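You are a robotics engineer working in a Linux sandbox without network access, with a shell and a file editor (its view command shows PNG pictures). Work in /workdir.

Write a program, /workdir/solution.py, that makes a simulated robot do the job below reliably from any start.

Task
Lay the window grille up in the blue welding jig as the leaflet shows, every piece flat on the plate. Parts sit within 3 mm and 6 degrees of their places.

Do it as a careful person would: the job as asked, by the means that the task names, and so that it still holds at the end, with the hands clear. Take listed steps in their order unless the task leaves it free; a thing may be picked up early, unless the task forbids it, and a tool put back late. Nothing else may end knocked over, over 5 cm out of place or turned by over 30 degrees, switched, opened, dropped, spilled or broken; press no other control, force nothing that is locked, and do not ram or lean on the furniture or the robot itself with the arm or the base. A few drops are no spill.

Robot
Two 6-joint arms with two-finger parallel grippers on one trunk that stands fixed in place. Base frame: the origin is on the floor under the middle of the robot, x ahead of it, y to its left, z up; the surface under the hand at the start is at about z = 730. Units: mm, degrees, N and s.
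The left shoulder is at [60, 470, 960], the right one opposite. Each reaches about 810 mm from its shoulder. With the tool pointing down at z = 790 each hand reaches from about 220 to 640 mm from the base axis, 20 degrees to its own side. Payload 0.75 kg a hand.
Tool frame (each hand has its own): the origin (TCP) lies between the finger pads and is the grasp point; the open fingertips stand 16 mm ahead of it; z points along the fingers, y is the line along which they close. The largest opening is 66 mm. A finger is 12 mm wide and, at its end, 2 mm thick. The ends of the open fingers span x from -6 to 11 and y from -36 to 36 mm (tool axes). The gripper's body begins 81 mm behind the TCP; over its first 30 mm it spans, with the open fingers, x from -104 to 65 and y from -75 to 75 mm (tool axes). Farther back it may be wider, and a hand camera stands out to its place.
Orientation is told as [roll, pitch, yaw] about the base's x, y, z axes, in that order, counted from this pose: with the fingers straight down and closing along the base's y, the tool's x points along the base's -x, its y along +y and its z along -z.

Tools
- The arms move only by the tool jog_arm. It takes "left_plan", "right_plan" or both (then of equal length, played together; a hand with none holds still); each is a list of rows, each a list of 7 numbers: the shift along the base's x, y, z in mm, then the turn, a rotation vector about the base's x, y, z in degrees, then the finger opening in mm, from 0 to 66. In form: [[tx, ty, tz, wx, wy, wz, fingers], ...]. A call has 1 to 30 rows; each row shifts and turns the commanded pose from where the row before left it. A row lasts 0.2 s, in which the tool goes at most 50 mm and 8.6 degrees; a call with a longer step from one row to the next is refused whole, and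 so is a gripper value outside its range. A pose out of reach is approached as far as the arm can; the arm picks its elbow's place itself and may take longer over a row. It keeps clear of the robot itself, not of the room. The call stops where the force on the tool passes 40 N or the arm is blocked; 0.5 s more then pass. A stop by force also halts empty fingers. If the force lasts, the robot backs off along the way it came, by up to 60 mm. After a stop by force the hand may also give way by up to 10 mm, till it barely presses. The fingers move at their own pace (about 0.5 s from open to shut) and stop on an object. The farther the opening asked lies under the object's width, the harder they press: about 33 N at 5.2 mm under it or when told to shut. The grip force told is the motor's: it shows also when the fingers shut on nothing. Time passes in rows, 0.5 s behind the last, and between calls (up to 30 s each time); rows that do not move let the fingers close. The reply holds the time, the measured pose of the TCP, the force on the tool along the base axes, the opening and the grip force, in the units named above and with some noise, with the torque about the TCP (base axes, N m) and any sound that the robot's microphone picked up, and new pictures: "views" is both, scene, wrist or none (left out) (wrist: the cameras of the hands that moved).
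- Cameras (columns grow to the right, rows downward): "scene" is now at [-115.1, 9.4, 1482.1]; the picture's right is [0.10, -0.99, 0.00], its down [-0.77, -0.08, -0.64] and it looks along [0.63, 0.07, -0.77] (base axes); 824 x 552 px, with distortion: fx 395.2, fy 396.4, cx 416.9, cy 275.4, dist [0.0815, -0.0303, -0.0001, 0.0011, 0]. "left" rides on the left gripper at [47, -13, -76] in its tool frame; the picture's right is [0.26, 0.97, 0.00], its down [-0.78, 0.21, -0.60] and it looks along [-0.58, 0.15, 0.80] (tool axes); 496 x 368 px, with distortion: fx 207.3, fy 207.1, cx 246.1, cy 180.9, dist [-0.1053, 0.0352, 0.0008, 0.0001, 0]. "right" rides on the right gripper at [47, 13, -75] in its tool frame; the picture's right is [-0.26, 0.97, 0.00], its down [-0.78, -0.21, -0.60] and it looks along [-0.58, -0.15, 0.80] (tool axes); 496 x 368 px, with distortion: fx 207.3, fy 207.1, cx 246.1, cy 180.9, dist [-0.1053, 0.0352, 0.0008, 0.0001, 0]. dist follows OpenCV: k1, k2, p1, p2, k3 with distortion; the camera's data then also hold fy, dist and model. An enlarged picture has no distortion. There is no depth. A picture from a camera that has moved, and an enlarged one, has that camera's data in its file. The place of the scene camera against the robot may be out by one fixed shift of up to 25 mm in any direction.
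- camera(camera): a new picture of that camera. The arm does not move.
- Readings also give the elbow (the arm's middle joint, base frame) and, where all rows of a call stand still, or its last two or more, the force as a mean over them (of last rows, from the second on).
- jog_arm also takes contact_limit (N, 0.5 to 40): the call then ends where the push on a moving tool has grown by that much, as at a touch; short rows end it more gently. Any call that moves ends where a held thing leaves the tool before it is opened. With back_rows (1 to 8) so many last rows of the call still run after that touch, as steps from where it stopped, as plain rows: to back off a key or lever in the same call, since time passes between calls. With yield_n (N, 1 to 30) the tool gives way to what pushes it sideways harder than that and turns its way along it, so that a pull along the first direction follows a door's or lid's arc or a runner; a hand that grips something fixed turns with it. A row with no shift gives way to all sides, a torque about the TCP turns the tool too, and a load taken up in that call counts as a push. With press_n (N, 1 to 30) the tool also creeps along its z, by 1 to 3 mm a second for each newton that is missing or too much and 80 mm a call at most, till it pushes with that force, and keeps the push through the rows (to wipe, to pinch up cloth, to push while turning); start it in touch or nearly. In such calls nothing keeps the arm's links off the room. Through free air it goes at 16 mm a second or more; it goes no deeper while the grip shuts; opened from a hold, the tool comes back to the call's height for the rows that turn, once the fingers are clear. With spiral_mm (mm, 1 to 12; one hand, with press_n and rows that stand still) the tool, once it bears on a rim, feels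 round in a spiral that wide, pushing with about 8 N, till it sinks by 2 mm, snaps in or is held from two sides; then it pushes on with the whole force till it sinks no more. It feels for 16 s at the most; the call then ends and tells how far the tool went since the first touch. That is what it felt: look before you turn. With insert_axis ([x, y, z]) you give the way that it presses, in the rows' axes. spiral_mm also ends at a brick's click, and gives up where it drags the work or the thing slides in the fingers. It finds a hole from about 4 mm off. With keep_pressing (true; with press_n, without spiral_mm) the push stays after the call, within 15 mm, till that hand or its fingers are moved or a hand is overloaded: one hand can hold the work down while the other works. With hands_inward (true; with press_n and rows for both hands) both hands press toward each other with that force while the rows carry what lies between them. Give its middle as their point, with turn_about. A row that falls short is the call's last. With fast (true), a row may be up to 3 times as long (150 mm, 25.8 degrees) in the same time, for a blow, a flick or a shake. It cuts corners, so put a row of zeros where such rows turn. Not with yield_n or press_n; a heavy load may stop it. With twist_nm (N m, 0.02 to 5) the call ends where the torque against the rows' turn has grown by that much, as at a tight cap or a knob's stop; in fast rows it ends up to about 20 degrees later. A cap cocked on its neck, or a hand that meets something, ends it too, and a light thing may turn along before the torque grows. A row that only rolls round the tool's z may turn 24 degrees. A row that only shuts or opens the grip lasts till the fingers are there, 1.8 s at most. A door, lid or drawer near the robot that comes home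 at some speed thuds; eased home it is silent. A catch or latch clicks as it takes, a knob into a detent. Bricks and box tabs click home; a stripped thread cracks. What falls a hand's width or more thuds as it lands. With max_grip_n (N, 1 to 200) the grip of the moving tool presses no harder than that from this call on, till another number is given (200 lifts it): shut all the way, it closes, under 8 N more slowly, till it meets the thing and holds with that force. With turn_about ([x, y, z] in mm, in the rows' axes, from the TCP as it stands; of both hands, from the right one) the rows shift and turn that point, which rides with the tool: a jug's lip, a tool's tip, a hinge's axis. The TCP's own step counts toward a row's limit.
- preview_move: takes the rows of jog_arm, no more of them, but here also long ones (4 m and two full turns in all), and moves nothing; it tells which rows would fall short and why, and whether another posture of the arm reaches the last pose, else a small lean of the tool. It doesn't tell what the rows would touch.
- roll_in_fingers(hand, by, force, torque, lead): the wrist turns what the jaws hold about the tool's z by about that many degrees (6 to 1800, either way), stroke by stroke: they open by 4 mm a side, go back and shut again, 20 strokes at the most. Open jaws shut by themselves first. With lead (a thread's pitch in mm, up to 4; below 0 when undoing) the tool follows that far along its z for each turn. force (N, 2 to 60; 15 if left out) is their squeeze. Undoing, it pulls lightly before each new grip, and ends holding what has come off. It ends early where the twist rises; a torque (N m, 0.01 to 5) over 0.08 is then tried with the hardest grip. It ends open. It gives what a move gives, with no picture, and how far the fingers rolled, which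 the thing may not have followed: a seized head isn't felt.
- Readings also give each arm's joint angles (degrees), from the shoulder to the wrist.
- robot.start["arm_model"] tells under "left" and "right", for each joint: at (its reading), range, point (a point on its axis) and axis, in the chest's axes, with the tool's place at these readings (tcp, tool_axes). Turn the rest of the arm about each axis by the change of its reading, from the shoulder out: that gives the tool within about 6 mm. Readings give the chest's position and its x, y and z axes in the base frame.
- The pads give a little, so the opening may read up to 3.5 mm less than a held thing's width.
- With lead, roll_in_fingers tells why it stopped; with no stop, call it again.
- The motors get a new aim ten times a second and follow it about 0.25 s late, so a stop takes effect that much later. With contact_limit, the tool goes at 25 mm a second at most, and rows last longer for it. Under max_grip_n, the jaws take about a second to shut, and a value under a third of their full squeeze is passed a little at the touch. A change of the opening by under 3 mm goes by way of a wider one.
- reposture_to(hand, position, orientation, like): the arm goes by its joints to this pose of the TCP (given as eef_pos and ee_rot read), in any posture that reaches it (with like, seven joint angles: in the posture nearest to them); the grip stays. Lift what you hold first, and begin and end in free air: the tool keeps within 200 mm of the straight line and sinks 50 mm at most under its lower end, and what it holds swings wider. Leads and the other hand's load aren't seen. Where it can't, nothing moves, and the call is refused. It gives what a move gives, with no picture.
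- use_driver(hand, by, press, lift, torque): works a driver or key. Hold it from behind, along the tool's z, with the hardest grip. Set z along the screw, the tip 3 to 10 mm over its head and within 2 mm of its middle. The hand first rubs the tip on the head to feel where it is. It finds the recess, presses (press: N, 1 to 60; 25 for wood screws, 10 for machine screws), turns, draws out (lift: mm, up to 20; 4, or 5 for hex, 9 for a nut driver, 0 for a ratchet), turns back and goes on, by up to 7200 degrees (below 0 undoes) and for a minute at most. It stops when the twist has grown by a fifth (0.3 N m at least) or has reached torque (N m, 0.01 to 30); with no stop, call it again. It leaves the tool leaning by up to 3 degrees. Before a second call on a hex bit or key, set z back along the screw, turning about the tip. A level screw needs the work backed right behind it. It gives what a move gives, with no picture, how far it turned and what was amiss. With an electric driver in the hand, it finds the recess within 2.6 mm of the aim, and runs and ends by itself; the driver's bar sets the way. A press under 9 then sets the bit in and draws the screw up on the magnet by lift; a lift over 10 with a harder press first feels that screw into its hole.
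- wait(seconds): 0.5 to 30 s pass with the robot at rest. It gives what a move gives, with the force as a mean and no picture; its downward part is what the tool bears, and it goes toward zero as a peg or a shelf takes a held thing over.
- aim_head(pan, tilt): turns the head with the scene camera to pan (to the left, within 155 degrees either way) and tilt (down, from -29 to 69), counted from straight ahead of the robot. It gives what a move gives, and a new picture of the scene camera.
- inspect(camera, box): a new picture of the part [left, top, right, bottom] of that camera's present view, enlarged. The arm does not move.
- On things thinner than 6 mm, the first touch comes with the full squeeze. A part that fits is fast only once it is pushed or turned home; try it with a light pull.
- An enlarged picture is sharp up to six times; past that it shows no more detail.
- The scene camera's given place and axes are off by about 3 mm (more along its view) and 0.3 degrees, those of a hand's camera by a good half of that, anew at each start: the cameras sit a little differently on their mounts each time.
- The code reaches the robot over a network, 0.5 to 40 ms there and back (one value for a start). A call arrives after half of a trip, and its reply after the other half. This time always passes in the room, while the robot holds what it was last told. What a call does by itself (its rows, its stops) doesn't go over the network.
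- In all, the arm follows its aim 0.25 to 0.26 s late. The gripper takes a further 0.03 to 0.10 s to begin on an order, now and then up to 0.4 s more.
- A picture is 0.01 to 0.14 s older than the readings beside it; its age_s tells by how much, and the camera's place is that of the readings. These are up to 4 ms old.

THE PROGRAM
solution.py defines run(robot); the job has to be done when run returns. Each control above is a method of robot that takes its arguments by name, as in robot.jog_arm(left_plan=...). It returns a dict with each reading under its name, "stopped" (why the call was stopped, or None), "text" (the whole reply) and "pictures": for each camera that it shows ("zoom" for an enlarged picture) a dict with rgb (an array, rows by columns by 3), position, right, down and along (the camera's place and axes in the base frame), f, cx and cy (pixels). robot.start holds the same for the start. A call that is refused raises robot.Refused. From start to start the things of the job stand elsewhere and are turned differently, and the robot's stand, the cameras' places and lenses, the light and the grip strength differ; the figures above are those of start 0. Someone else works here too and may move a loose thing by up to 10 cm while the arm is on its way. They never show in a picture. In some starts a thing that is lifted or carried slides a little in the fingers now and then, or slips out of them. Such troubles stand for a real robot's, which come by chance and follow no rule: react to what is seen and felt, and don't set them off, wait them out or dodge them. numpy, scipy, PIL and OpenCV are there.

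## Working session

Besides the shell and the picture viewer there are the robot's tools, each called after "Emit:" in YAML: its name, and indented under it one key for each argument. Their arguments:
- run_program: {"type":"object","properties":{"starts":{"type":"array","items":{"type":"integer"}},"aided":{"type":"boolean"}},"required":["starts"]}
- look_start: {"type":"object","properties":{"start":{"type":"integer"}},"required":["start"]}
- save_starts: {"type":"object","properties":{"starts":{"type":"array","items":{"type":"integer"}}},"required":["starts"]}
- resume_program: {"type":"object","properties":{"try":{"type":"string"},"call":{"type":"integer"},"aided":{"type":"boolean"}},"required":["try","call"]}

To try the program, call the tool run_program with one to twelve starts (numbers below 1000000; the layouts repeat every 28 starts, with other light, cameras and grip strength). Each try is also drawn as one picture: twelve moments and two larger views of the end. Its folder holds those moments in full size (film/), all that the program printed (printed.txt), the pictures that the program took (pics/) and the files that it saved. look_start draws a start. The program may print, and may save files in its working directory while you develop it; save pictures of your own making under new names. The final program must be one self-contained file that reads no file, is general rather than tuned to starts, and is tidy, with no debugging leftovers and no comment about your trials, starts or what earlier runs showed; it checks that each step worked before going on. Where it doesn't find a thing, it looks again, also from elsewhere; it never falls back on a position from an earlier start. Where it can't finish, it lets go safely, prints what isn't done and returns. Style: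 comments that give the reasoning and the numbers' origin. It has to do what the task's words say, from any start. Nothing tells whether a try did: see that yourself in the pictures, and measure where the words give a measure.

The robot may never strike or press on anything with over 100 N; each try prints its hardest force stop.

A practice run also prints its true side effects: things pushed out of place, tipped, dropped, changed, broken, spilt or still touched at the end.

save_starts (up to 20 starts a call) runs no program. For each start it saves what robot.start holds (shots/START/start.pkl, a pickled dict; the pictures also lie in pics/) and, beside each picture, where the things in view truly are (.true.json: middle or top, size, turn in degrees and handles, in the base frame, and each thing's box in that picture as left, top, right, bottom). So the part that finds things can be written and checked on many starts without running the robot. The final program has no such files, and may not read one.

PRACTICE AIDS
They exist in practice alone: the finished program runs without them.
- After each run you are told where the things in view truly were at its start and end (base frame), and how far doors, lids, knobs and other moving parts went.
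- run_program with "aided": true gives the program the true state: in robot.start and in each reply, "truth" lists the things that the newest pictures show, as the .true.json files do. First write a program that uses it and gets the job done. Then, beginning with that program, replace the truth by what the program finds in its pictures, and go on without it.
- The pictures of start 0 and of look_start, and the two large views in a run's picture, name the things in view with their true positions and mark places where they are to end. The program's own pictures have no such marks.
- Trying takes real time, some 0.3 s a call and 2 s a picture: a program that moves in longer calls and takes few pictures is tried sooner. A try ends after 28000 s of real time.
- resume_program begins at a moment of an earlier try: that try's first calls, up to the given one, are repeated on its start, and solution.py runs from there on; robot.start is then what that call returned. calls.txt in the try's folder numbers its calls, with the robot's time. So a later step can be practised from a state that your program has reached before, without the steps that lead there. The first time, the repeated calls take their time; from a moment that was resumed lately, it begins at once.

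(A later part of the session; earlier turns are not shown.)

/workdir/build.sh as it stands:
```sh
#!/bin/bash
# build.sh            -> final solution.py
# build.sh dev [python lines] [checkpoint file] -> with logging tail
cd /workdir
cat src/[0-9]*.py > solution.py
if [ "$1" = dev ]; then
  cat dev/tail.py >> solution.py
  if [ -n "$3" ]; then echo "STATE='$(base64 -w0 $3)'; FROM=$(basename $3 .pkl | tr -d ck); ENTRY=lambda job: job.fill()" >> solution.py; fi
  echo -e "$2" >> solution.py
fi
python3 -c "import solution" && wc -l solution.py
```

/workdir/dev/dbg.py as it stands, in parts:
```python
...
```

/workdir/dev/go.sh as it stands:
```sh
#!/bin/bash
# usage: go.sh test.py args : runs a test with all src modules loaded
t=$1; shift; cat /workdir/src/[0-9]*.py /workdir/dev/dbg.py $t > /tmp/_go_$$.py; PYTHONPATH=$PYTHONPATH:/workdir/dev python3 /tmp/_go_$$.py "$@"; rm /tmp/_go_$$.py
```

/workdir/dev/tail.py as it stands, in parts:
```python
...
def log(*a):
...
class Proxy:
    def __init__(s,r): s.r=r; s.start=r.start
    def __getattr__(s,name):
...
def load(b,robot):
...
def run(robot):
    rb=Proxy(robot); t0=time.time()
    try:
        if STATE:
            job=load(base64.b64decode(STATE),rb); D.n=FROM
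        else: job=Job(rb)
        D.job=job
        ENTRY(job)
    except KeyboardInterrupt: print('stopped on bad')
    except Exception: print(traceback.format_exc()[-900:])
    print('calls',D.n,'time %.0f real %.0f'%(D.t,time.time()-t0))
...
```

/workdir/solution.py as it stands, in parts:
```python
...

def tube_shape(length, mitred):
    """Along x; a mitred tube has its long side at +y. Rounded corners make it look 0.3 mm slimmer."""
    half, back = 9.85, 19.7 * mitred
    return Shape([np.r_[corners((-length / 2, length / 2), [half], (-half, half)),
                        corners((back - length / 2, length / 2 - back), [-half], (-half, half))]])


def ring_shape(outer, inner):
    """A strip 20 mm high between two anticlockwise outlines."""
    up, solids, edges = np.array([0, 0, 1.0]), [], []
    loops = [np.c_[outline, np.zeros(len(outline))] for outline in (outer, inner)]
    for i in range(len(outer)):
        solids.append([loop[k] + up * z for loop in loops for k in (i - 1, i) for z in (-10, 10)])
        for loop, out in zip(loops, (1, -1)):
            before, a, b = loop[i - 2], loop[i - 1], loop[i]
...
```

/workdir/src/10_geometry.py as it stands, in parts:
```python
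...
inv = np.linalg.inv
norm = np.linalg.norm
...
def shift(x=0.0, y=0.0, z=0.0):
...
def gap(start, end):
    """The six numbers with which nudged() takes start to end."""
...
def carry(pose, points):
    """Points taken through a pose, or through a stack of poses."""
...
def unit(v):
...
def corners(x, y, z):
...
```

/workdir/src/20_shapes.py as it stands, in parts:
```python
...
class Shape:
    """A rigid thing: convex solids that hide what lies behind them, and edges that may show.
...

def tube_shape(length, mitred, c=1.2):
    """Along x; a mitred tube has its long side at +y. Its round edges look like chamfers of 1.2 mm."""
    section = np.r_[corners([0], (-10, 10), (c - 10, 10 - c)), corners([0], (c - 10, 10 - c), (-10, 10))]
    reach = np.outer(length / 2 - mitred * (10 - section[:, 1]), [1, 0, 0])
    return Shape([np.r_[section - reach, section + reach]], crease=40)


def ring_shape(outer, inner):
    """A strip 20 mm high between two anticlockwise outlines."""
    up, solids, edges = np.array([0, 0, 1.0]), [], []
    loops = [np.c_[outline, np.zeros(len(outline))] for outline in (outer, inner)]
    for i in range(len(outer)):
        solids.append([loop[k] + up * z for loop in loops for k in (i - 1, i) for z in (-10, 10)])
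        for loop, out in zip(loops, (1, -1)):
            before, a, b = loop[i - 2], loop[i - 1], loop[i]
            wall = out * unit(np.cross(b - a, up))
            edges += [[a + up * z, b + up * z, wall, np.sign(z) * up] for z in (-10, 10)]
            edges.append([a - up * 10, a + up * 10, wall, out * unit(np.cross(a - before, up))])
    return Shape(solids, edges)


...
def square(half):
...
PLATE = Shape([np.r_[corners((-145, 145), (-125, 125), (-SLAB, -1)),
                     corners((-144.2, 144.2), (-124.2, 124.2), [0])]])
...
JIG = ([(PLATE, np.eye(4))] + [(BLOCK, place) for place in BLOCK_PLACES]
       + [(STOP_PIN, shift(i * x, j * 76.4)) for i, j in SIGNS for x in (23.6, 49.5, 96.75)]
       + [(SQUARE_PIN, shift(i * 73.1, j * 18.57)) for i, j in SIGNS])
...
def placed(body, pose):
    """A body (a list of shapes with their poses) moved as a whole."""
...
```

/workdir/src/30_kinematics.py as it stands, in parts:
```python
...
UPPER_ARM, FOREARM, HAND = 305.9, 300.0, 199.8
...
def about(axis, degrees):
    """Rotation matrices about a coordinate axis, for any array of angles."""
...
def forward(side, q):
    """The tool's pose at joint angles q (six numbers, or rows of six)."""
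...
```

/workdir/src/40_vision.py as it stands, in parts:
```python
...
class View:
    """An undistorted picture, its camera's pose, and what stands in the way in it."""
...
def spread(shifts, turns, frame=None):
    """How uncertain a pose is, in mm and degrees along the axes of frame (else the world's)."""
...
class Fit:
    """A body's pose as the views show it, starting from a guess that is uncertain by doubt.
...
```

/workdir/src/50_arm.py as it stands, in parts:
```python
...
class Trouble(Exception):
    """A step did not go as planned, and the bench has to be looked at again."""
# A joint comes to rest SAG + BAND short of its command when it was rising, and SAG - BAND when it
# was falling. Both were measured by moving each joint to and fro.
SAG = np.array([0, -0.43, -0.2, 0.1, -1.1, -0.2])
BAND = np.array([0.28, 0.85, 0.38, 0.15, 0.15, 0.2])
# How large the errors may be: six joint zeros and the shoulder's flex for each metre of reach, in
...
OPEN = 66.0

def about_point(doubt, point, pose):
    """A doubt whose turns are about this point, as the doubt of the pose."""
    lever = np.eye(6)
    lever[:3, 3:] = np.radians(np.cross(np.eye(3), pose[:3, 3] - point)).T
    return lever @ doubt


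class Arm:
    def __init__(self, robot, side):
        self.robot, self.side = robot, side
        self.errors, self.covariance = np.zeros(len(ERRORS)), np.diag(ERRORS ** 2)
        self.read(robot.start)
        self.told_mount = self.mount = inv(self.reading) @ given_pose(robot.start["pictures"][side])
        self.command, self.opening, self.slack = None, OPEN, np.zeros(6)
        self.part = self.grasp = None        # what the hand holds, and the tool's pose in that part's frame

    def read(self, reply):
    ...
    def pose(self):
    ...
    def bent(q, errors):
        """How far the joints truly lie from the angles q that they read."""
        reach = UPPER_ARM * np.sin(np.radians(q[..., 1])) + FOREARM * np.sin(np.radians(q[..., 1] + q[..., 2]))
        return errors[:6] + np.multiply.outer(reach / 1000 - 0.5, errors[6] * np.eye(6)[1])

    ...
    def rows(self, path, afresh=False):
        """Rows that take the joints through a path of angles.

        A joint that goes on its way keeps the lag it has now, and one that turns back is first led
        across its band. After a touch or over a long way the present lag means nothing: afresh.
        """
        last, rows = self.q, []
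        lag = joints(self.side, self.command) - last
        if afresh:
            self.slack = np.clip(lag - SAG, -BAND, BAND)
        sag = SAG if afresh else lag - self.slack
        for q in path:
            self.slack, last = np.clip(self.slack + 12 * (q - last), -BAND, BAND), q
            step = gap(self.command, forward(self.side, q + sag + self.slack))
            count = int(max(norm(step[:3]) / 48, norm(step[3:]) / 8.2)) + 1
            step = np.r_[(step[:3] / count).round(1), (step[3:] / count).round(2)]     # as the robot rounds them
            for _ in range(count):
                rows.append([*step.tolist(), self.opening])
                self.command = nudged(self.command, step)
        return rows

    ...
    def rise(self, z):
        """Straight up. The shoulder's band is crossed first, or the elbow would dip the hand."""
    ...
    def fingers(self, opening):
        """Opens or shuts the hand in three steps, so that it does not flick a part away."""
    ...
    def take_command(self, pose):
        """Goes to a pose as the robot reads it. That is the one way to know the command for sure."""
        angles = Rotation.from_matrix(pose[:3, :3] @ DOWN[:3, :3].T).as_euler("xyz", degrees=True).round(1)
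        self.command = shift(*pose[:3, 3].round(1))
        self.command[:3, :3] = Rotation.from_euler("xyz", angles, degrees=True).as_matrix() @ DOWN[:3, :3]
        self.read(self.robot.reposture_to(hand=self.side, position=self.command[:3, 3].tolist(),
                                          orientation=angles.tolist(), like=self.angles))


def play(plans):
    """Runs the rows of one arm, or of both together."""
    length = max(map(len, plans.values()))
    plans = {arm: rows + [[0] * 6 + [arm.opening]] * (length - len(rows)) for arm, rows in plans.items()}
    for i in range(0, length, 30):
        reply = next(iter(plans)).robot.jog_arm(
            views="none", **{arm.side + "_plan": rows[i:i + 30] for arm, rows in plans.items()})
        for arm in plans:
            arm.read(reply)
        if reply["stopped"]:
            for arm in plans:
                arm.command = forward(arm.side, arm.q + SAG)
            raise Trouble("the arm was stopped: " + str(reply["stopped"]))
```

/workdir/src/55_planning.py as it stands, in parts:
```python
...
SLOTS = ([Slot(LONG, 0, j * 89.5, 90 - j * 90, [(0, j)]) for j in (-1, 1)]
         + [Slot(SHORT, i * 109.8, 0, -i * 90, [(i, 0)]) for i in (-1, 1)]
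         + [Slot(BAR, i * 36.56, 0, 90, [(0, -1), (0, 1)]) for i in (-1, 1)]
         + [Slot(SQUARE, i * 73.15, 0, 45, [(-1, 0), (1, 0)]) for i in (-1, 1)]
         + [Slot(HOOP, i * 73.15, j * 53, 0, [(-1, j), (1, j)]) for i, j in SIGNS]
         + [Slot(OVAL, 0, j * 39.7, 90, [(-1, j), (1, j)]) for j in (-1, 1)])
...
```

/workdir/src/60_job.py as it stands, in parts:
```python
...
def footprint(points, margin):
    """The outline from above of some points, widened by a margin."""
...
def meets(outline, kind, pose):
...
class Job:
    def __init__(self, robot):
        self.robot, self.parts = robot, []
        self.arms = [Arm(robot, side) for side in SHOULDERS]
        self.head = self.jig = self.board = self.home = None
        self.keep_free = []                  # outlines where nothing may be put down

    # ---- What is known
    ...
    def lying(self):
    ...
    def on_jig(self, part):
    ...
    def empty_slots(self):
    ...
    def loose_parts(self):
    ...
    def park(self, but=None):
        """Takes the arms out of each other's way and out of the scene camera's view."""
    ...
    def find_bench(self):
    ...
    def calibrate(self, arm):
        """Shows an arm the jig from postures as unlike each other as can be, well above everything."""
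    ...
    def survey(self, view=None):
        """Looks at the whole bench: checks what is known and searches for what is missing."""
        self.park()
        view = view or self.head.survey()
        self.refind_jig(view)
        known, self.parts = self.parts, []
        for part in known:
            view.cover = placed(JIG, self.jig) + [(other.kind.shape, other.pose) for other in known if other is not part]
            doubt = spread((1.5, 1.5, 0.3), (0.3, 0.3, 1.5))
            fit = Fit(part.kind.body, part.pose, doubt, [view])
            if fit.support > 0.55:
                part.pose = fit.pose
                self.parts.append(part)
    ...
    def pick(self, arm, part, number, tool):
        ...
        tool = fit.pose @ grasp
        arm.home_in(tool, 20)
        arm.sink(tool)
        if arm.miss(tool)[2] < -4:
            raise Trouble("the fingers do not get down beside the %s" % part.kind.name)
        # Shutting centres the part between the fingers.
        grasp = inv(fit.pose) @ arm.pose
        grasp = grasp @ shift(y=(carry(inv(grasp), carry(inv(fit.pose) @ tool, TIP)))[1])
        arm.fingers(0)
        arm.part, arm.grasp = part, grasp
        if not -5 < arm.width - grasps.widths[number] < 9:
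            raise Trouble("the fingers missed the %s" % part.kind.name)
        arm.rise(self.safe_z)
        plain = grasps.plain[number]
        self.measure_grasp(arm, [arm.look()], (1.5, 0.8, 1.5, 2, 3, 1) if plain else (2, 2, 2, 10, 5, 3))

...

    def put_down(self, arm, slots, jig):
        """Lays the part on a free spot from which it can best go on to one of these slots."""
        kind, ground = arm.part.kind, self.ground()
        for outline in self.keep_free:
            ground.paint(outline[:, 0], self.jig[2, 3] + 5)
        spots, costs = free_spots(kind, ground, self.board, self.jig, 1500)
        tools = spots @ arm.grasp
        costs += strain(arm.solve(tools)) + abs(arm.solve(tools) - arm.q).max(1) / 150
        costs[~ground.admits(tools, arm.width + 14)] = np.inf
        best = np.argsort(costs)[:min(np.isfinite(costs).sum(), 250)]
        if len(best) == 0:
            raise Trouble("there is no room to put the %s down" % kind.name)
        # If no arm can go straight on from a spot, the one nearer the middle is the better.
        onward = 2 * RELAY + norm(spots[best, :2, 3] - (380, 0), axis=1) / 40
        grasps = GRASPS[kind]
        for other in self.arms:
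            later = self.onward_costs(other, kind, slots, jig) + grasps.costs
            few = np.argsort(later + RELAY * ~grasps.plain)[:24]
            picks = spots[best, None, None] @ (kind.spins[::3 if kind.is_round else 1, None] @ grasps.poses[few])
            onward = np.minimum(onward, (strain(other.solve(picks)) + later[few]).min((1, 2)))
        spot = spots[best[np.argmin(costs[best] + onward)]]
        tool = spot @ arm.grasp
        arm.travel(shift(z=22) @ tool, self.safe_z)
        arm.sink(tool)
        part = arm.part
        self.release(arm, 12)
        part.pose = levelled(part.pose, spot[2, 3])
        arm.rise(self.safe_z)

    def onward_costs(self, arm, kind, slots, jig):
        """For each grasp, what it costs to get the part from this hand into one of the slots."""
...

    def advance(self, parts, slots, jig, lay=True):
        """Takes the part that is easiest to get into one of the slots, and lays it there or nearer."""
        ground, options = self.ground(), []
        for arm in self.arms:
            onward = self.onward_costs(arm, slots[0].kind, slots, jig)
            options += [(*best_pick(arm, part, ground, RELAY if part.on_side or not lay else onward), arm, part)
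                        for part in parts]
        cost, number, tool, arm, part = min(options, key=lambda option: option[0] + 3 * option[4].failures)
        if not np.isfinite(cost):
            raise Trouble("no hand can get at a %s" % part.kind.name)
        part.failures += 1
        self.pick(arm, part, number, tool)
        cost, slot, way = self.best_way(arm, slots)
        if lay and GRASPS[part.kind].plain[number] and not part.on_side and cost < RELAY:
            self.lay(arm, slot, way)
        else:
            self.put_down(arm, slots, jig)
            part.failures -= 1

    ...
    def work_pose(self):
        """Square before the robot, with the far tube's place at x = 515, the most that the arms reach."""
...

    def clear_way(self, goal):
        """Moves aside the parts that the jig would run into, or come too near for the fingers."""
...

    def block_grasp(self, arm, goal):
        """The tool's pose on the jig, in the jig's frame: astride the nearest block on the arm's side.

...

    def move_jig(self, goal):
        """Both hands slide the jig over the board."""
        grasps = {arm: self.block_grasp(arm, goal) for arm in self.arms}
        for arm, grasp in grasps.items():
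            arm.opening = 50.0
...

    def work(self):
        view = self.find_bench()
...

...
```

```bash
cd /workdir; python3 - <<'EOF'
p='src/20_shapes.py'; s=open(p).read()
a=s.index('def tube_shape'); b=s.index('def ring_shape')
s=s[:a]+'''def tube_shape(length, mitred, c=1.2, bore=8.3, both=True):
    """Along x; a mitred tube has its long side at +y. Its round edges look like chamfers of 1.2 mm."""
    def ends(section):
        reach = np.outer(length / 2 - mitred * (10 - section[:, 1]), [1, 0, 0])
        return section - reach, section + reach

    outside = np.r_[corners([0], (-10, 10), (c - 10, 10 - c)), corners([0], (c - 10, 10 - c), (-10, 10))]
    solids = [np.concatenate(ends(outside))]
    mouths = [[mouth[i - 1], mouth[i], unit(np.array([sign, -mitred, 0])), -unit((mouth[i - 1] + mouth[i]) * [0, 1, 1])]
              for sign, mouth in zip((-1, 1), ends(np.c_[np.zeros(4), square(bore)])) for i in range(4)]
    return Shape(solids, np.r_[Shape(solids).edges, mouths] if bore else None, crease=40 if both else 50)


'''+s[b:]
s=s.replace("237.7","238").replace("196.7","197")
open(p,'w').write(s)
EOF
cat > dev/u2.py <<'EOF'
for f,slot in (('runs/016_start0/f005.pkl',0),('runs/015_start0/f011.pkl',1),('runs/015_start0/f018.pkl',0)):
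    d=pickle.load(open(f,'rb'))
    views=[View(v,v['pose']) for v in d[:-3]]
    guess=d[-3]; jig=guess@inv(SLOTS[slot].place)
    for v in views: v.cover=placed(JIG,jig)
    for c,bore,L in itertools.product((1.0,1.3),(0.001,8,8.5),(238,239)):
        body=[(tube_shape(L,True,c,bore if bore>1 else 0),np.eye(4))]
        fits=[Fit(body,guess@shift(x),spread((2,2,2),(1,1,1.5)),views) for x in (-3,-1.5,0,1.5,3)]
        fit=max(fits,key=worth)
        print(f[5:8],c,bore,L,np.array(fit.supports),gap(SLOTS[slot].place,inv(jig)@fit.pose),np.array([gap(SLOTS[slot].place,inv(jig)@fit.pose)[0] for fit in fits]))
EOF
dev/go.sh dev/u2.py 2>&1 | grep -v Warn
```

```text
016 1.0 0.001 238 [ 0.62  0.69] [-0.45  0.62 -0.46 -0.21 -0.00 -0.03] [ 0.72  0.02 -0.10 -0.45 -0.19]
016 1.0 0.001 239 [ 0.62  0.77] [ 0.45  0.62 -0.46 -0.22  0.02 -0.06] [ 0.53  0.47  0.54  0.45  0.45]
016 1.0 8 238 [ 0.62  0.68] [ 0.10  0.62 -0.45 -0.20  0.01 -0.04] [ 0.42  0.17  0.12  0.10  0.04]
016 1.0 8 239 [ 0.61  0.72] [ 0.74  0.63 -0.46 -0.10  0.00 -0.04] [ 0.84 -0.08  0.74  0.23  0.73]
016 1.0 8.5 238 [ 0.58  0.72] [ 0.27  0.43 -0.66 -0.26  0.30 -0.31] [ 0.27  0.25  0.23  0.20  0.24]
016 1.0 8.5 239 [ 0.61  0.75] [ 0.32  0.62 -0.46 -0.17  0.01 -0.04] [ 0.38  0.44  0.32  0.30  0.22]
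016 1.3 0.001 238 [ 0.74  0.68] [ 0.83  0.65 -0.38 -0.32  0.03 -0.05] [ 0.83 -0.00 -0.07  0.06 -0.02]
016 1.3 0.001 239 [ 0.73  0.73] [ 0.43  0.64 -0.38 -0.33  0.01 -0.04] [ 0.33  0.54 -0.19 -0.26  0.43]
016 1.3 8 238 [ 0.73  0.68] [ 0.15  0.64 -0.39 -0.29  0.02 -0.04] [ 0.37  0.22  0.16  0.15  0.08]
016 1.3 8 239 [ 0.73  0.69] [ 0.75  0.64 -0.39 -0.27  0.01 -0.04] [ 0.73  0.75  0.21  0.20  0.66]
016 1.3 8.5 238 [ 0.73  0.70] [ 0.30  0.65 -0.39 -0.28  0.02 -0.04] [ 0.31  0.31  0.30  0.24  0.27]
016 1.3 8.5 239 [ 0.74  0.73] [ 0.38  0.64 -0.37 -0.31  0.01 -0.03] [ 0.38  0.43  0.45  0.37  0.12]
015 1.0 0.001 238 [ 0.61  0.78] [-0.23 -0.44 -0.57  1.80 -0.34  0.13] [-0.28 -0.27 -0.26 -0.25 -0.23]
015 1.0 0.001 239 [ 0.60  0.72] [-0.27 -0.45 -0.61  1.86 -0.30  0.11] [-0.37 -0.34 -0.31 -0.27 -0.25]
015 1.0 8 238 [ 0.61  0.78] [-0.27 -0.44 -0.57  1.80 -0.34  0.13] [-0.30 -0.27 -0.26 -0.26 -0.23]
015 1.0 8 239 [ 0.60  0.72] [-0.25 -0.45 -0.60  1.85 -0.31  0.12] [-0.37 -0.33 -0.30 -0.28 -0.25]
015 1.0 8.5 238 [ 0.61  0.78] [-0.22 -0.44 -0.57  1.80 -0.31  0.11] [-0.28 -0.28 -0.25 -0.23 -0.22]
015 1.0 8.5 239 [ 0.60  0.72] [-0.28 -0.45 -0.62  1.86 -0.30  0.11] [-0.37 -0.33 -0.29 -0.28 -0.22]
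015 1.3 0.001 238 [ 0.61  0.76] [-0.35 -0.55 -0.57  1.34 -0.26  0.05] [-0.37 -0.35 -0.33 -0.32 -0.30]
015 1.3 0.001 239 [ 0.60  0.69] [-0.26 -0.55 -0.60  1.35 -0.25  0.06] [-0.39 -0.38 -0.31 -0.26 -0.23]
015 1.3 8 238 [ 0.60  0.76] [-0.31 -0.56 -0.59  1.43 -0.24  0.04] [-0.37 -0.35 -0.33 -0.31 -0.30]
015 1.3 8 239 [ 0.58  0.69] [-0.28 -0.58 -0.65  1.43 -0.26  0.06] [-0.39 -0.37 -0.30 -0.28 -0.27]
015 1.3 8.5 238 [ 0.61  0.76] [-0.32 -0.55 -0.59  1.41 -0.25  0.05] [-0.37 -0.35 -0.28 -0.32 -0.30]
015 1.3 8.5 239 [ 0.58  0.69] [-0.24 -0.56 -0.63  1.43 -0.23  0.04] [-0.41 -0.38 -0.29 -0.29 -0.24]
015 1.0 0.001 238 [ 0.61  0.70] [-3.24  0.35 -0.60  0.02  0.00  0.20] [ 1.79 -3.21 -3.20 -3.24 -3.29]
015 1.0 0.001 239 [ 0.61  0.77] [-3.86  0.37 -0.59  0.04 -0.02  0.21] [-0.09 -3.77 -3.80 -3.86 -4.29]
015 1.0 8 238 [ 0.61  0.67] [-4.36  0.37 -0.60  0.05  0.03  0.20] [ 1.36 -3.47 -3.48 -4.21 -4.36]
015 1.0 8 239 [ 0.60  0.74] [-3.68  0.37 -0.61  0.11 -0.01  0.21] [ 2.69 -3.64 -3.66 -3.67 -3.68]
015 1.0 8.5 238 [ 0.61  0.70] [-4.05  0.38 -0.60  0.12 -0.00  0.22] [-3.88 -3.92 -4.28 -4.05 -4.26]
015 1.0 8.5 239 [ 0.62  0.77] [-4.00  0.40 -0.55  0.03 -0.01  0.21] [ 2.25 -4.00 -4.11 -4.06 -4.06]
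015 1.3 0.001 238 [ 0.72  0.68] [-3.25  0.35 -0.53 -0.18 -0.01  0.22] [ 2.28 -3.17 -3.21 -3.25 -3.26]
015 1.3 0.001 239 [ 0.73  0.73] [-3.82  0.35 -0.54 -0.18 -0.01  0.22] [-3.73 -0.34 -3.78 -3.80 -3.82]
015 1.3 8 238 [ 0.72  0.70] [-4.50  0.35 -0.53 -0.20  0.01  0.21] [-3.89 -3.99 -3.81 -3.84 -4.50]
015 1.3 8 239 [ 0.72  0.72] [-3.67  0.36 -0.54 -0.13 -0.00  0.22] [ 2.69 -3.66 -3.67 -3.68 -3.70]
015 1.3 8.5 238 [ 0.73  0.70] [-4.48  0.35 -0.53 -0.21  0.01  0.22] [ 1.75 -3.92 -4.44 -4.33 -4.48]
015 1.3 8.5 239 [ 0.72  0.74] [-4.03  0.35 -0.53 -0.18 -0.01  0.22] [-3.95 -3.95 -3.98 -3.98 -4.03]
```

```bash
cd /workdir; python3 - <<'EOF'
p='src/20_shapes.py'; s=open(p).read()
a=s.index('def tube_shape'); b=s.index('def ring_shape')
s=s[:a]+'''def tube_shape(length, mitred):
    """Along x; a mitred tube has its long side at +y. Its round edges look like chamfers of 1.25 mm."""
    def ends(section):
        reach = np.outer(length / 2 - mitred * (10 - section[:, 1]), [1, 0, 0])
        return section - reach, section + reach

    solids = [np.concatenate(ends(np.r_[corners([0], (-10, 10), (-8.75, 8.75)), corners([0], (-8.75, 8.75), (-10, 10))]))]
    # The bore's edges at the ends keep the outline from being mistaken for them.
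    mouths = [[mouth[i - 1], mouth[i], unit(np.array([sign, -mitred, 0])), -unit((mouth[i - 1] + mouth[i]) * [0, 1, 1])]
              for sign, mouth in zip((-1, 1), ends(np.c_[np.zeros(4), square(8.5)])) for i in range(4)]
    return Shape(solids, np.r_[Shape(solids).edges, mouths], crease=40)


'''+s[b:]
s=s.replace("tube_shape(238, True)","tube_shape(238.3, True)").replace("tube_shape(197, True)","tube_shape(197.3, True)")
open(p,'w').write(s)
EOF
grep -n "tube_shape(" src/20_shapes.py; cat dev/t1.py; cat runs/016_start0/lag.txt | head -30
```

```text
44:def tube_shape(length, mitred):
108:LONG = Kind("long mitred tube", 2, tube_shape(238.3, True), 20, [0])
109:SHORT = Kind("short mitred tube", 2, tube_shape(197.3, True), 20, [0])
110:BAR = Kind("square-cut tube", 2, tube_shape(157, False), 20, [0, 180], (0, 90, 180, 270))
for s in map(int,sys.argv[1:]):
    L=pickle.load(open(f'/workdir/runs/009_start{s}/log.pkl','rb'))
    ps=[r['pictures']['zoom'] for n,k,c,r in L if n=='inspect' and k['camera']=='scene']
    t0=time.time(); P=stitched(ps); v=View(P,given_pose(P))
    jig,board=find_bench(v,730); t1=time.time()
    tr=truth(s); tj=[t for t in tr if t['name']=='welding jig'][0]
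    off=jig[:3,3]-tj['centre']
    print(s,'jig',numbers(jig),'off',off,'board',numbers(board),'cam',gap(given_pose(P),v.pose))
    def region(px):
        p=carry(inv(jig),v.at_height(px,jig[2,3])); w=v.at_height(px,jig[2,3])
        return ((abs(p[:,0])>150)|(abs(p[:,1])>130))&(w[:,0]>220)&(w[:,0]<830)&(abs(w[:,1])<640)
    v.mute(BOARD,board); v.mute(JIG,jig); v.mute_bare()
    F=find_parts(v,board,{k:k.count for k in KINDS},region); print('time',t1-t0,time.time()-t1,len(F))
    for k,f in F:
        c=[t for t in tr if t['name']==k.name]; t=min(c,key=lambda t:norm(f.pose[:3,3]-off-t['centre']))
        riv=max([worth(g) for k2,g in OPTIONS if overlap(k,f.pose,k2,g.pose) and (k2 is not k or norm(g.pose[:3,3]-f.pose[:3,3])>5 or abs(tilt(g.pose)-tilt(f.pose))>20 or (k.is_mitred and g.pose[:3,1]@f.pose[:3,1]<.5))]+[0])
        print('  %-10s'%k.name[:10],(f.pose[:3,3]-off-t['centre']).round(0).astype(int),'t%.0f/%.0f s%.2f w%.0f r%.0f'%(tilt(f.pose),t['tilt'],f.support,worth(f),riv),end='\n' if F.index((k,f))%2 else '   ')
    print('  free rivals',[(k.name[:8],round(g.support,2),int(worth(g))) for k,g in sorted(OPTIONS,key=lambda o:-worth(o[1])) if not any(overlap(k,g.pose,k2,f.pose) for k2,f in F)][:4])
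    cv2.imwrite(f'/tmp/o{s}.png',overlay(v,[(JIG,jig,(0,255,0)),(BOARD,board,(255,0,0))]+[(k.body,f.pose,(0,0,255)) for k,f in F]))
    if s==5:
        from mont import mont
        O=overlay(v,[(k.body,f.pose,(0,0,255)) for k,f in F],4); R=overlay(v,[],4); out=[]
        for k,f in F:
            if not k.is_tube and len(out)<12 and (k is SQUARE or f.support<.71):
                u=(v.pixels(f.pose[:3,3])*4).astype(int); sl=np.s_[max(u[1]-240,0):u[1]+240,u[0]-260:u[0]+260]; out+=[R[sl],O[sl]]
        mont(out,4,'/tmp/m.png',480)
172 travel left 0 -9.34 44.76 89.55 -38.26 39.84 -89.72 0.18 -0.35 -0.0 -0.26 -0.27 0.32 0.28 0.85 0.38 -0.15 -0.15 0.2 1.5 -1.0 2.5
175 slide left 0 -8.67 45.74 89.01 -39.61 40.99 -88.35 0.13 -0.42 -1.04 0.17 0.32 -0.08 0.28 0.85 -0.38 -0.15 0.15 0.2 -8.2 0.7 2.7
176 slide left 0 -9.25 45.72 88.64 -38.88 41.31 -89.23 -0.22 -0.4 -1.04 0.09 0.46 -0.3 -0.28 0.85 -0.38 0.15 0.15 -0.2 -9.2 1.9 1.4
177 slide left 0 -9.23 45.88 88.52 -38.91 41.8 -89.35 0.53 -0.57 -0.61 -0.57 0.06 0.4 0.28 0.85 -0.1 -0.15 0.15 0.2 -7.7 -0.3 2.8
178 slide left 0 -8.81 45.92 88.29 -39.41 41.51 -89.29 0.35 -0.62 -0.74 -0.38 -0.05 0.56 0.28 0.85 -0.38 -0.15 -0.15 0.2 -4.1 0.1 1.5
179 slide left 0 -8.89 45.89 88.7 -39.5 41.47 -88.78 -0.3 -0.59 -0.3 0.2 0.57 0.18 -0.28 0.85 0.38 0.15 0.15 0.2 3.6 0.1 1.6
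180 slide left 0 -9.08 47.47 88.69 -40.68 39.96 -87.03 -0.32 -0.45 -0.19 -0.11 -0.11 0.06 -0.28 0.85 0.38 -0.15 -0.15 0.2 1.1 0.7 4.4
181 slide left 0 -9.12 48.48 88.62 -40.79 39.48 -86.89 -0.29 -0.62 -0.06 -0.49 -0.51 0.42 -0.28 0.85 0.38 -0.15 -0.15 0.2 -3.2 1.0 2.8
182 fingers left 0 -9.29 48.48 88.73 -40.94 38.71 -86.7 -0.12 -0.62 -0.17 -0.35 0.26 0.24 -0.28 0.85 0.38 -0.15 -0.15 0.2 2.4 1.0 2.3
183 rise left 1 -9.3 41.41 88.7 -34.96 44.31 -94.55 -0.1 -1.99 -1.04 -0.4 0.18 0.28 -0.12 -0.85 -0.38 0.15 0.15 -0.2 -2.2 0.4 -6.7
185 rise left 1 -9.34 40.62 88.69 -33.72 44.34 -96.34 -0.07 -1.98 -0.75 -0.22 0.33 -0.05 0.24 -0.85 -0.38 0.15 0.15 -0.2 1.9 -0.2 -7.6
186 travel left 1 -38.54 73.77 28.52 -21.5 62.72 -122.43 -0.18 -0.83 -0.12 -0.24 -0.22 0.31 -0.28 0.85 0.38 -0.15 -0.15 0.2 1.6 -1.6 1.6
189 slide left 1 -37.87 72.69 31.38 -23.79 60.19 -120.66 0.19 -2.78 -0.16 -0.4 -0.21 0.07 0.28 -0.85 0.38 -0.15 -0.15 0.2 12.9 -11.0 -6.1
190 slide left 1 -38.29 72.57 30.97 -24.07 60.48 -121.08 -0.34 -2.77 -0.8 -0.27 -0.51 -0.38 -0.28 -0.85 -0.38 -0.15 -0.15 -0.2 -0.7 0.4 -5.2
191 slide left 1 -38.37 72.48 31.31 -23.86 60.06 -121.25 0.14 -2.68 -0.22 -0.04 -0.4 -0.26 0.1 -0.85 0.38 0.15 -0.15 -0.2 17.9 -14.2 -5.3
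192 slide left 1 -38.27 72.35 31.22 -23.91 60.21 -121.32 0.34 -1.48 -1.11 -0.37 -0.12 0.32 0.28 0.12 -0.38 -0.15 0.15 0.2 -10.5 7.7 -2.5
193 slide left 1 -38.2 72.97 31.2 -24.05 59.47 -120.96 0.28 -0.73 -0.92 -0.38 -0.23 0.38 0.28 0.85 -0.24 -0.15 -0.15 0.2 -9.5 6.2 1.4
194 slide left 1 -38.34 74.39 32.28 -24.5 57.32 -119.8 -0.27 -0.64 -0.57 -0.42 0.0 0.18 -0.28 0.85 0.38 -0.15 -0.15 0.2 -2.3 3.0 2.7
197 slide left 1 -38.08 74.51 32.13 -24.83 57.85 -119.67 0.17 -0.76 -0.81 -0.1 0.13 0.11 0.28 0.85 0.02 -0.15 0.15 0.2 -13.1 11.0 2.9
200 fingers left 1 -38.05 74.58 32.0 -25.02 57.8 -119.21 0.14 -0.84 -0.68 0.08 0.18 -0.36 0.28 0.85 0.02 -0.15 0.15 0.2 -2.1 0.7 1.0
201 rise left 0 -38.06 72.32 32.0 -23.82 60.31 -121.0 0.15 -2.38 -1.14 -0.08 0.19 -0.31 0.14 -0.85 -0.38 0.15 0.15 -0.2 3.2 -2.6 -5.4
204 rise left 0 -38.04 71.97 30.83 -23.11 62.11 -122.13 0.05 -2.65 -0.53 0.06 -0.17 -0.56 0.28 -0.85 -0.38 0.15 0.15 -0.2 4.0 -3.4 -5.2
206 travel left 0 -23.41 36.8 99.43 4.34 45.29 60.3 0.35 -0.31 -0.19 0.15 -0.14 -0.25 0.28 0.85 0.38 0.15 -0.15 -0.2 0.2 0.5 2.5
```

```bash
cd /workdir; python3 - <<'EOF'
p='src/50_arm.py'; s=open(p).read()
s=s.replace('''# was falling. Both were measured by moving each joint to and fro.
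SAG = np.array([0, -0.43, -0.2, 0.1, -1.1, -0.2])
BAND = np.array([0.28, 0.85, 0.38, 0.15, 0.15, 0.2])''','''# was falling. Both were measured by moving each joint to and fro; the shoulder's grow with the
# reach and are given for half a metre.
SAG = np.array([0, -1.42, -0.52, -0.1, 0, 0.05])
BAND = np.array([0.28, 0.9, 0.42, 0.15, 0.15, 0.2])''')
s=s.replace('''def about_point(''','''def reach_of(q):
    """How far out from the shoulder the wrist stands, in metres."""
    return (UPPER_ARM * np.sin(np.radians(q[..., 1])) + FOREARM * np.sin(np.radians(q[..., 1] + q[..., 2]))) / 1000


def friction(q):
    """SAG and BAND in a posture."""
    return np.array([SAG, BAND]) * [1, 2 * reach_of(q), 1, 1, 1, 1]


def about_point(''')
s=s.replace('''        reach = UPPER_ARM * np.sin(np.radians(q[..., 1])) + FOREARM * np.sin(np.radians(q[..., 1] + q[..., 2]))
        return errors[:6] + np.multiply.outer(reach / 1000 - 0.5, errors[6] * np.eye(6)[1])''','''        return errors[:6] + np.multiply.outer(reach_of(q) - 0.5, errors[6] * np.eye(6)[1])''')
s=s.replace('''        if afresh:
            self.slack = np.clip(lag - SAG, -BAND, BAND)
        sag = SAG if afresh else lag - self.slack
        for q in path:
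            self.slack, last = np.clip(self.slack + 12 * (q - last), -BAND, BAND), q
            step = gap(self.command, forward(self.side, q + sag + self.slack))''','''        sag, band = friction(last)
        if afresh:
            self.slack = np.clip(lag - sag, -band, band)
        extra = 0 if afresh else lag - sag - self.slack
        for q in path:
            sag, band = friction(q)
            self.slack, last = np.clip(self.slack + 12 * (q - last), -band, band), q
            step = gap(self.command, forward(self.side, q + sag + self.slack + extra))''')
s=s.replace('''                arm.command = forward(arm.side, arm.q + SAG)
''','''                arm.command, arm.astray = forward(arm.side, arm.q + friction(arm.q)[0]), True
''')
s=s.replace('''        self.command = shift(*pose[:3, 3].round(1))
''','''        self.command, self.astray = shift(*pose[:3, 3].round(1)), False
''')
s=s.replace('''        self.command, self.opening, self.slack = None, OPEN, np.zeros(6)
''','''        self.command, self.opening, self.slack = None, OPEN, np.zeros(6)
        self.astray = True                   # whether the command is only roughly known, as after a stop
''')
open(p,'w').write(s)

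p='src/60_job.py'; s=open(p).read()
s=s.replace('''        arm.fingers(0)
        arm.part, arm.grasp = part, grasp
        if not -5 < arm.width - grasps.widths[number] < 9:
            raise Trouble("the fingers missed the %s" % part.kind.name)
''','''        arm.fingers(0)
        if not -5 < arm.width - grasps.widths[number] < 9:
            raise Trouble("the fingers missed the %s" % part.kind.name)
        arm.part, arm.grasp = part, grasp
''')
a=s.index('    def clear_way('); b=s.index('    def block_grasp(')
s=s[:a]+'''    def in_the_way(self, goal):
        """The parts that the jig would run into, or come too near for the fingers; and the room it needs."""
        there = carry(goal, PLATE.points)
        swept = np.r_[there, carry(self.jig, PLATE.points)]
        outlines = [footprint(swept, 3), footprint(there, 16)]
        parts = [part for part in self.lying()
                 if not self.on_jig(part) and any(meets(outline, part.kind, part.pose) for outline in outlines)]
        return parts, [footprint(swept, 12), footprint(there, 26)]

'''+s[b:]
s=s.replace("def put_down(self, arm, slots, jig):","def put_down(self, arm, slots, jig, keep_free):").replace("for outline in self.keep_free:","for outline in keep_free:")
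s=s.replace("        self.keep_free = []                  # outlines where nothing may be put down\n","        self.checked = False                 # whether the whole bench was looked at since the last move\n")
s=s.replace('''    def advance(self, parts, slots, jig, lay=True):
        """Takes the part that is easiest to get into one of the slots, and lays it there or nearer."""
        ground, options = self.ground(), []
''','''    def advance(self, parts, jig, keep_free=()):
        """Takes the part that is easiest to get into its slot with the jig there, and lays it in the
        slot or nearer to it. If outlines are to be kept free, it is only put down outside them."""
        ground, options, lay = self.ground(), [], not keep_free
        slots = [slot for slot in self.empty_slots() if slot.kind is parts[0].kind]
''').replace("self.onward_costs(arm, slots[0].kind, slots, jig)","self.onward_costs(arm, parts[0].kind, slots, jig)").replace("            self.put_down(arm, slots, jig)\n","            self.put_down(arm, slots, jig, keep_free)\n")
s=s.replace('''        self.park()
        view = view or self.head.survey()
''','''        self.park()
        view, self.checked = view or self.head.survey(), True
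''')
s=s.replace('''        part.failures += 1
        self.pick(''','''        part.failures, self.checked = part.failures + 1, False
        self.pick(''')
s=s.replace('''        grasps = {arm: self.block_grasp(arm, goal) for arm in self.arms}
''','''        grasps, self.checked = {arm: self.block_grasp(arm, goal) for arm in self.arms}, False
''')
a=s.index('    def work(self):')
s=s[:a]+'''    def bring_jig(self, goal):
        """One step toward having the jig at a pose. Tells whether it was there already."""
        way = gap(self.jig, goal)
        if norm(way[:2]) < 12 and abs(way[5]) < 4:
            return True
        parts, room = self.in_the_way(goal)
        if parts:
            self.advance(parts[:1], goal, room)
        elif not self.checked:
            self.survey()
        else:
            self.move_jig(goal)
            self.survey()
        return False

    def step(self):
        """Does the next thing that is needed. Tells whether the job was done already."""
        slots = self.empty_slots()
        if not slots:
            if self.checked:
                return self.bring_jig(self.home)
            self.survey()
        elif self.bring_jig(self.work_pose()):
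            parts = [part for part in self.loose_parts() if part.kind is slots[0].kind]
            strays = [part for part in self.loose_parts() if self.on_jig(part)]
            if len(strays) > 1 or strays and strays[0] not in parts:
                self.advance([max(strays, key=lambda part: part.pose[2, 3])], self.jig,
                             [footprint(carry(self.jig, PLATE.points), 20)])
            elif parts:
                self.advance(strays or parts, self.jig)
            else:
                raise Trouble("a %s is nowhere to be seen" % slots[0].kind.name)
        return False

    def let_go(self, arm):
        """Leaves an arm empty and above everything, whatever it was about."""
        if arm.part is not None and arm.width < 0.5:
            arm.part = None
        if arm.part is None and arm.opening == 0:
            arm.fingers(min(arm.width + 12, OPEN))
        arm.rise(self.safe_z)
        if arm.astray:
            arm.take_command(shift(z=20) @ arm.reading)
        if arm.part is not None:
            self.put_down(arm, [], self.jig, [footprint(carry(self.jig, PLATE.points), 20)])

    def persist(self, step, troubles):
        """Repeats a step till it tells that it is done. After trouble, starts afresh from what is seen."""
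        tidy = True
        for _ in range(120):
            try:
                if not tidy:
                    for arm in self.arms:
                        self.let_go(arm)
                    self.survey()
                    tidy = True
                if step():
                    return True
            except (Trouble, self.robot.Refused) as trouble:
                print("Trouble:", trouble)
                tidy, troubles = False, troubles - 1
                if troubles < 0:
                    break
        return False

    def work(self):
        view = self.find_bench()
        self.survey(view)
        for arm in self.arms:
            self.calibrate(arm)
        self.fill()

    def fill(self):
        print("done" if self.persist(self.step, 6) else "not done")


def run(robot):
    Job(robot).work()
'''
open(p,'w').write(s)
p='dev/tail.py'; s=open(p).read()
s=s.replace("    def __init__(s,r): s.r=r; s.start=r.start","    def __init__(s,r): s.r=r; s.start=r.start; s.Refused=r.Refused")
s=s.replace("print(traceback.format_exc()[-900:])","log(traceback.format_exc()); print(traceback.format_exc()[-200:])")
s=s.replace("D.n=FROM\n","D.n=FROM; job.__dict__.setdefault('checked',False); [a.__dict__.setdefault('astray',False) for a in job.arms]\n")
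open(p,'w').write(s)
EOF
./build.sh dev "" runs/016_start0/ck203.pkl
```

```text
1911 solution.py
```

Emit:
resume_program:
  try: "016_start0"
  call: 203

```text
start 0: the program ran to its end; ended at 1108 s after 563 calls; force stops 0; side effects: grille bar1 is still touched; picture: runs/017_start0/film.png
truly, at the start (base frame, mm): welding jig middle [578.0, 10.0, 754.0], turned -90.0 degrees; long mitred tube middle [713.0, 346.0, 752.0], turned -98.0 degrees; long mitred tube middle [469.0, 375.0, 752.0], turned 89.0 degrees; short mitred tube middle [562.0, 340.0, 752.0], turned -91.0 degrees; short mitred tube middle [374.0, 232.0, 752.0], turned 61.0 degrees; square-cut tube middle [620.0, 307.0, 752.0], turned -90.0 degrees; square-cut tube middle [663.0, 359.0, 752.0], turned -89.0 degrees; round hoop middle [410.0, -357.0, 752.0], turned -23.0 degrees; round hoop middle [657.0, -373.0, 752.0], turned 86.0 degrees; round hoop middle [496.0, -428.0, 749.0], turned -14.0 degrees; round hoop middle [619.0, -453.0, 740.0], turned -22.0 degrees; brass square middle [381.0, 8.0, 752.0], turned -133.0 degrees; brass square middle [597.0, -243.0, 752.0], turned 115.0 degrees; brass oval middle [320.0, -95.0, 740.0], turned -29.0 degrees; brass oval middle [512.0, -181.0, 752.0], turned 86.0 degrees; white job board middle [563.0, 10.0, 736.0], turned -90.0 degrees
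truly, at the end (base frame, mm): welding jig middle [431.0, 10.0, 754.0], turned -90.0 degrees; long mitred tube middle [520.0, 8.0, 764.0], turned -90.0 degrees; long mitred tube middle [342.0, 10.0, 764.0], turned 90.0 degrees; short mitred tube middle [430.0, -99.0, 764.0], turned 180.0 degrees; short mitred tube middle [433.0, 119.0, 764.0], turned 0.0 degrees; square-cut tube middle [431.0, 46.0, 764.0], turned 0.0 degrees; square-cut tube middle [432.0, -33.0, 773.0], turned 0.0 degrees; round hoop middle [410.0, -357.0, 752.0], turned -23.0 degrees; round hoop middle [657.0, -373.0, 752.0], turned 86.0 degrees; round hoop middle [496.0, -429.0, 749.0], turned -14.0 degrees; round hoop middle [619.0, -453.0, 740.0], turned -22.0 degrees; brass square middle [285.0, 226.0, 740.0], turned 178.0 degrees; brass square middle [597.0, -243.0, 752.0], turned 115.0 degrees; brass oval middle [410.0, -217.0, 752.0], turned -30.0 degrees; brass oval middle [512.0, -181.0, 752.0], turned 86.0 degrees; white job board middle [563.0, 10.0, 736.0], turned -90.0 degrees
Trouble: the short mitred tube is not where it was
Trouble: the square-cut tube does not go into its place
Trouble: the square-cut tube does not go into its place
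Trouble: the square-cut tube does not go into its place
Trouble: the square-cut tube does not go into its place
Trouble: the square-cut tube does not go into its place
Trouble: the square-cut tube does not go into its place
not done
calls 766 time 1108 real 828
```

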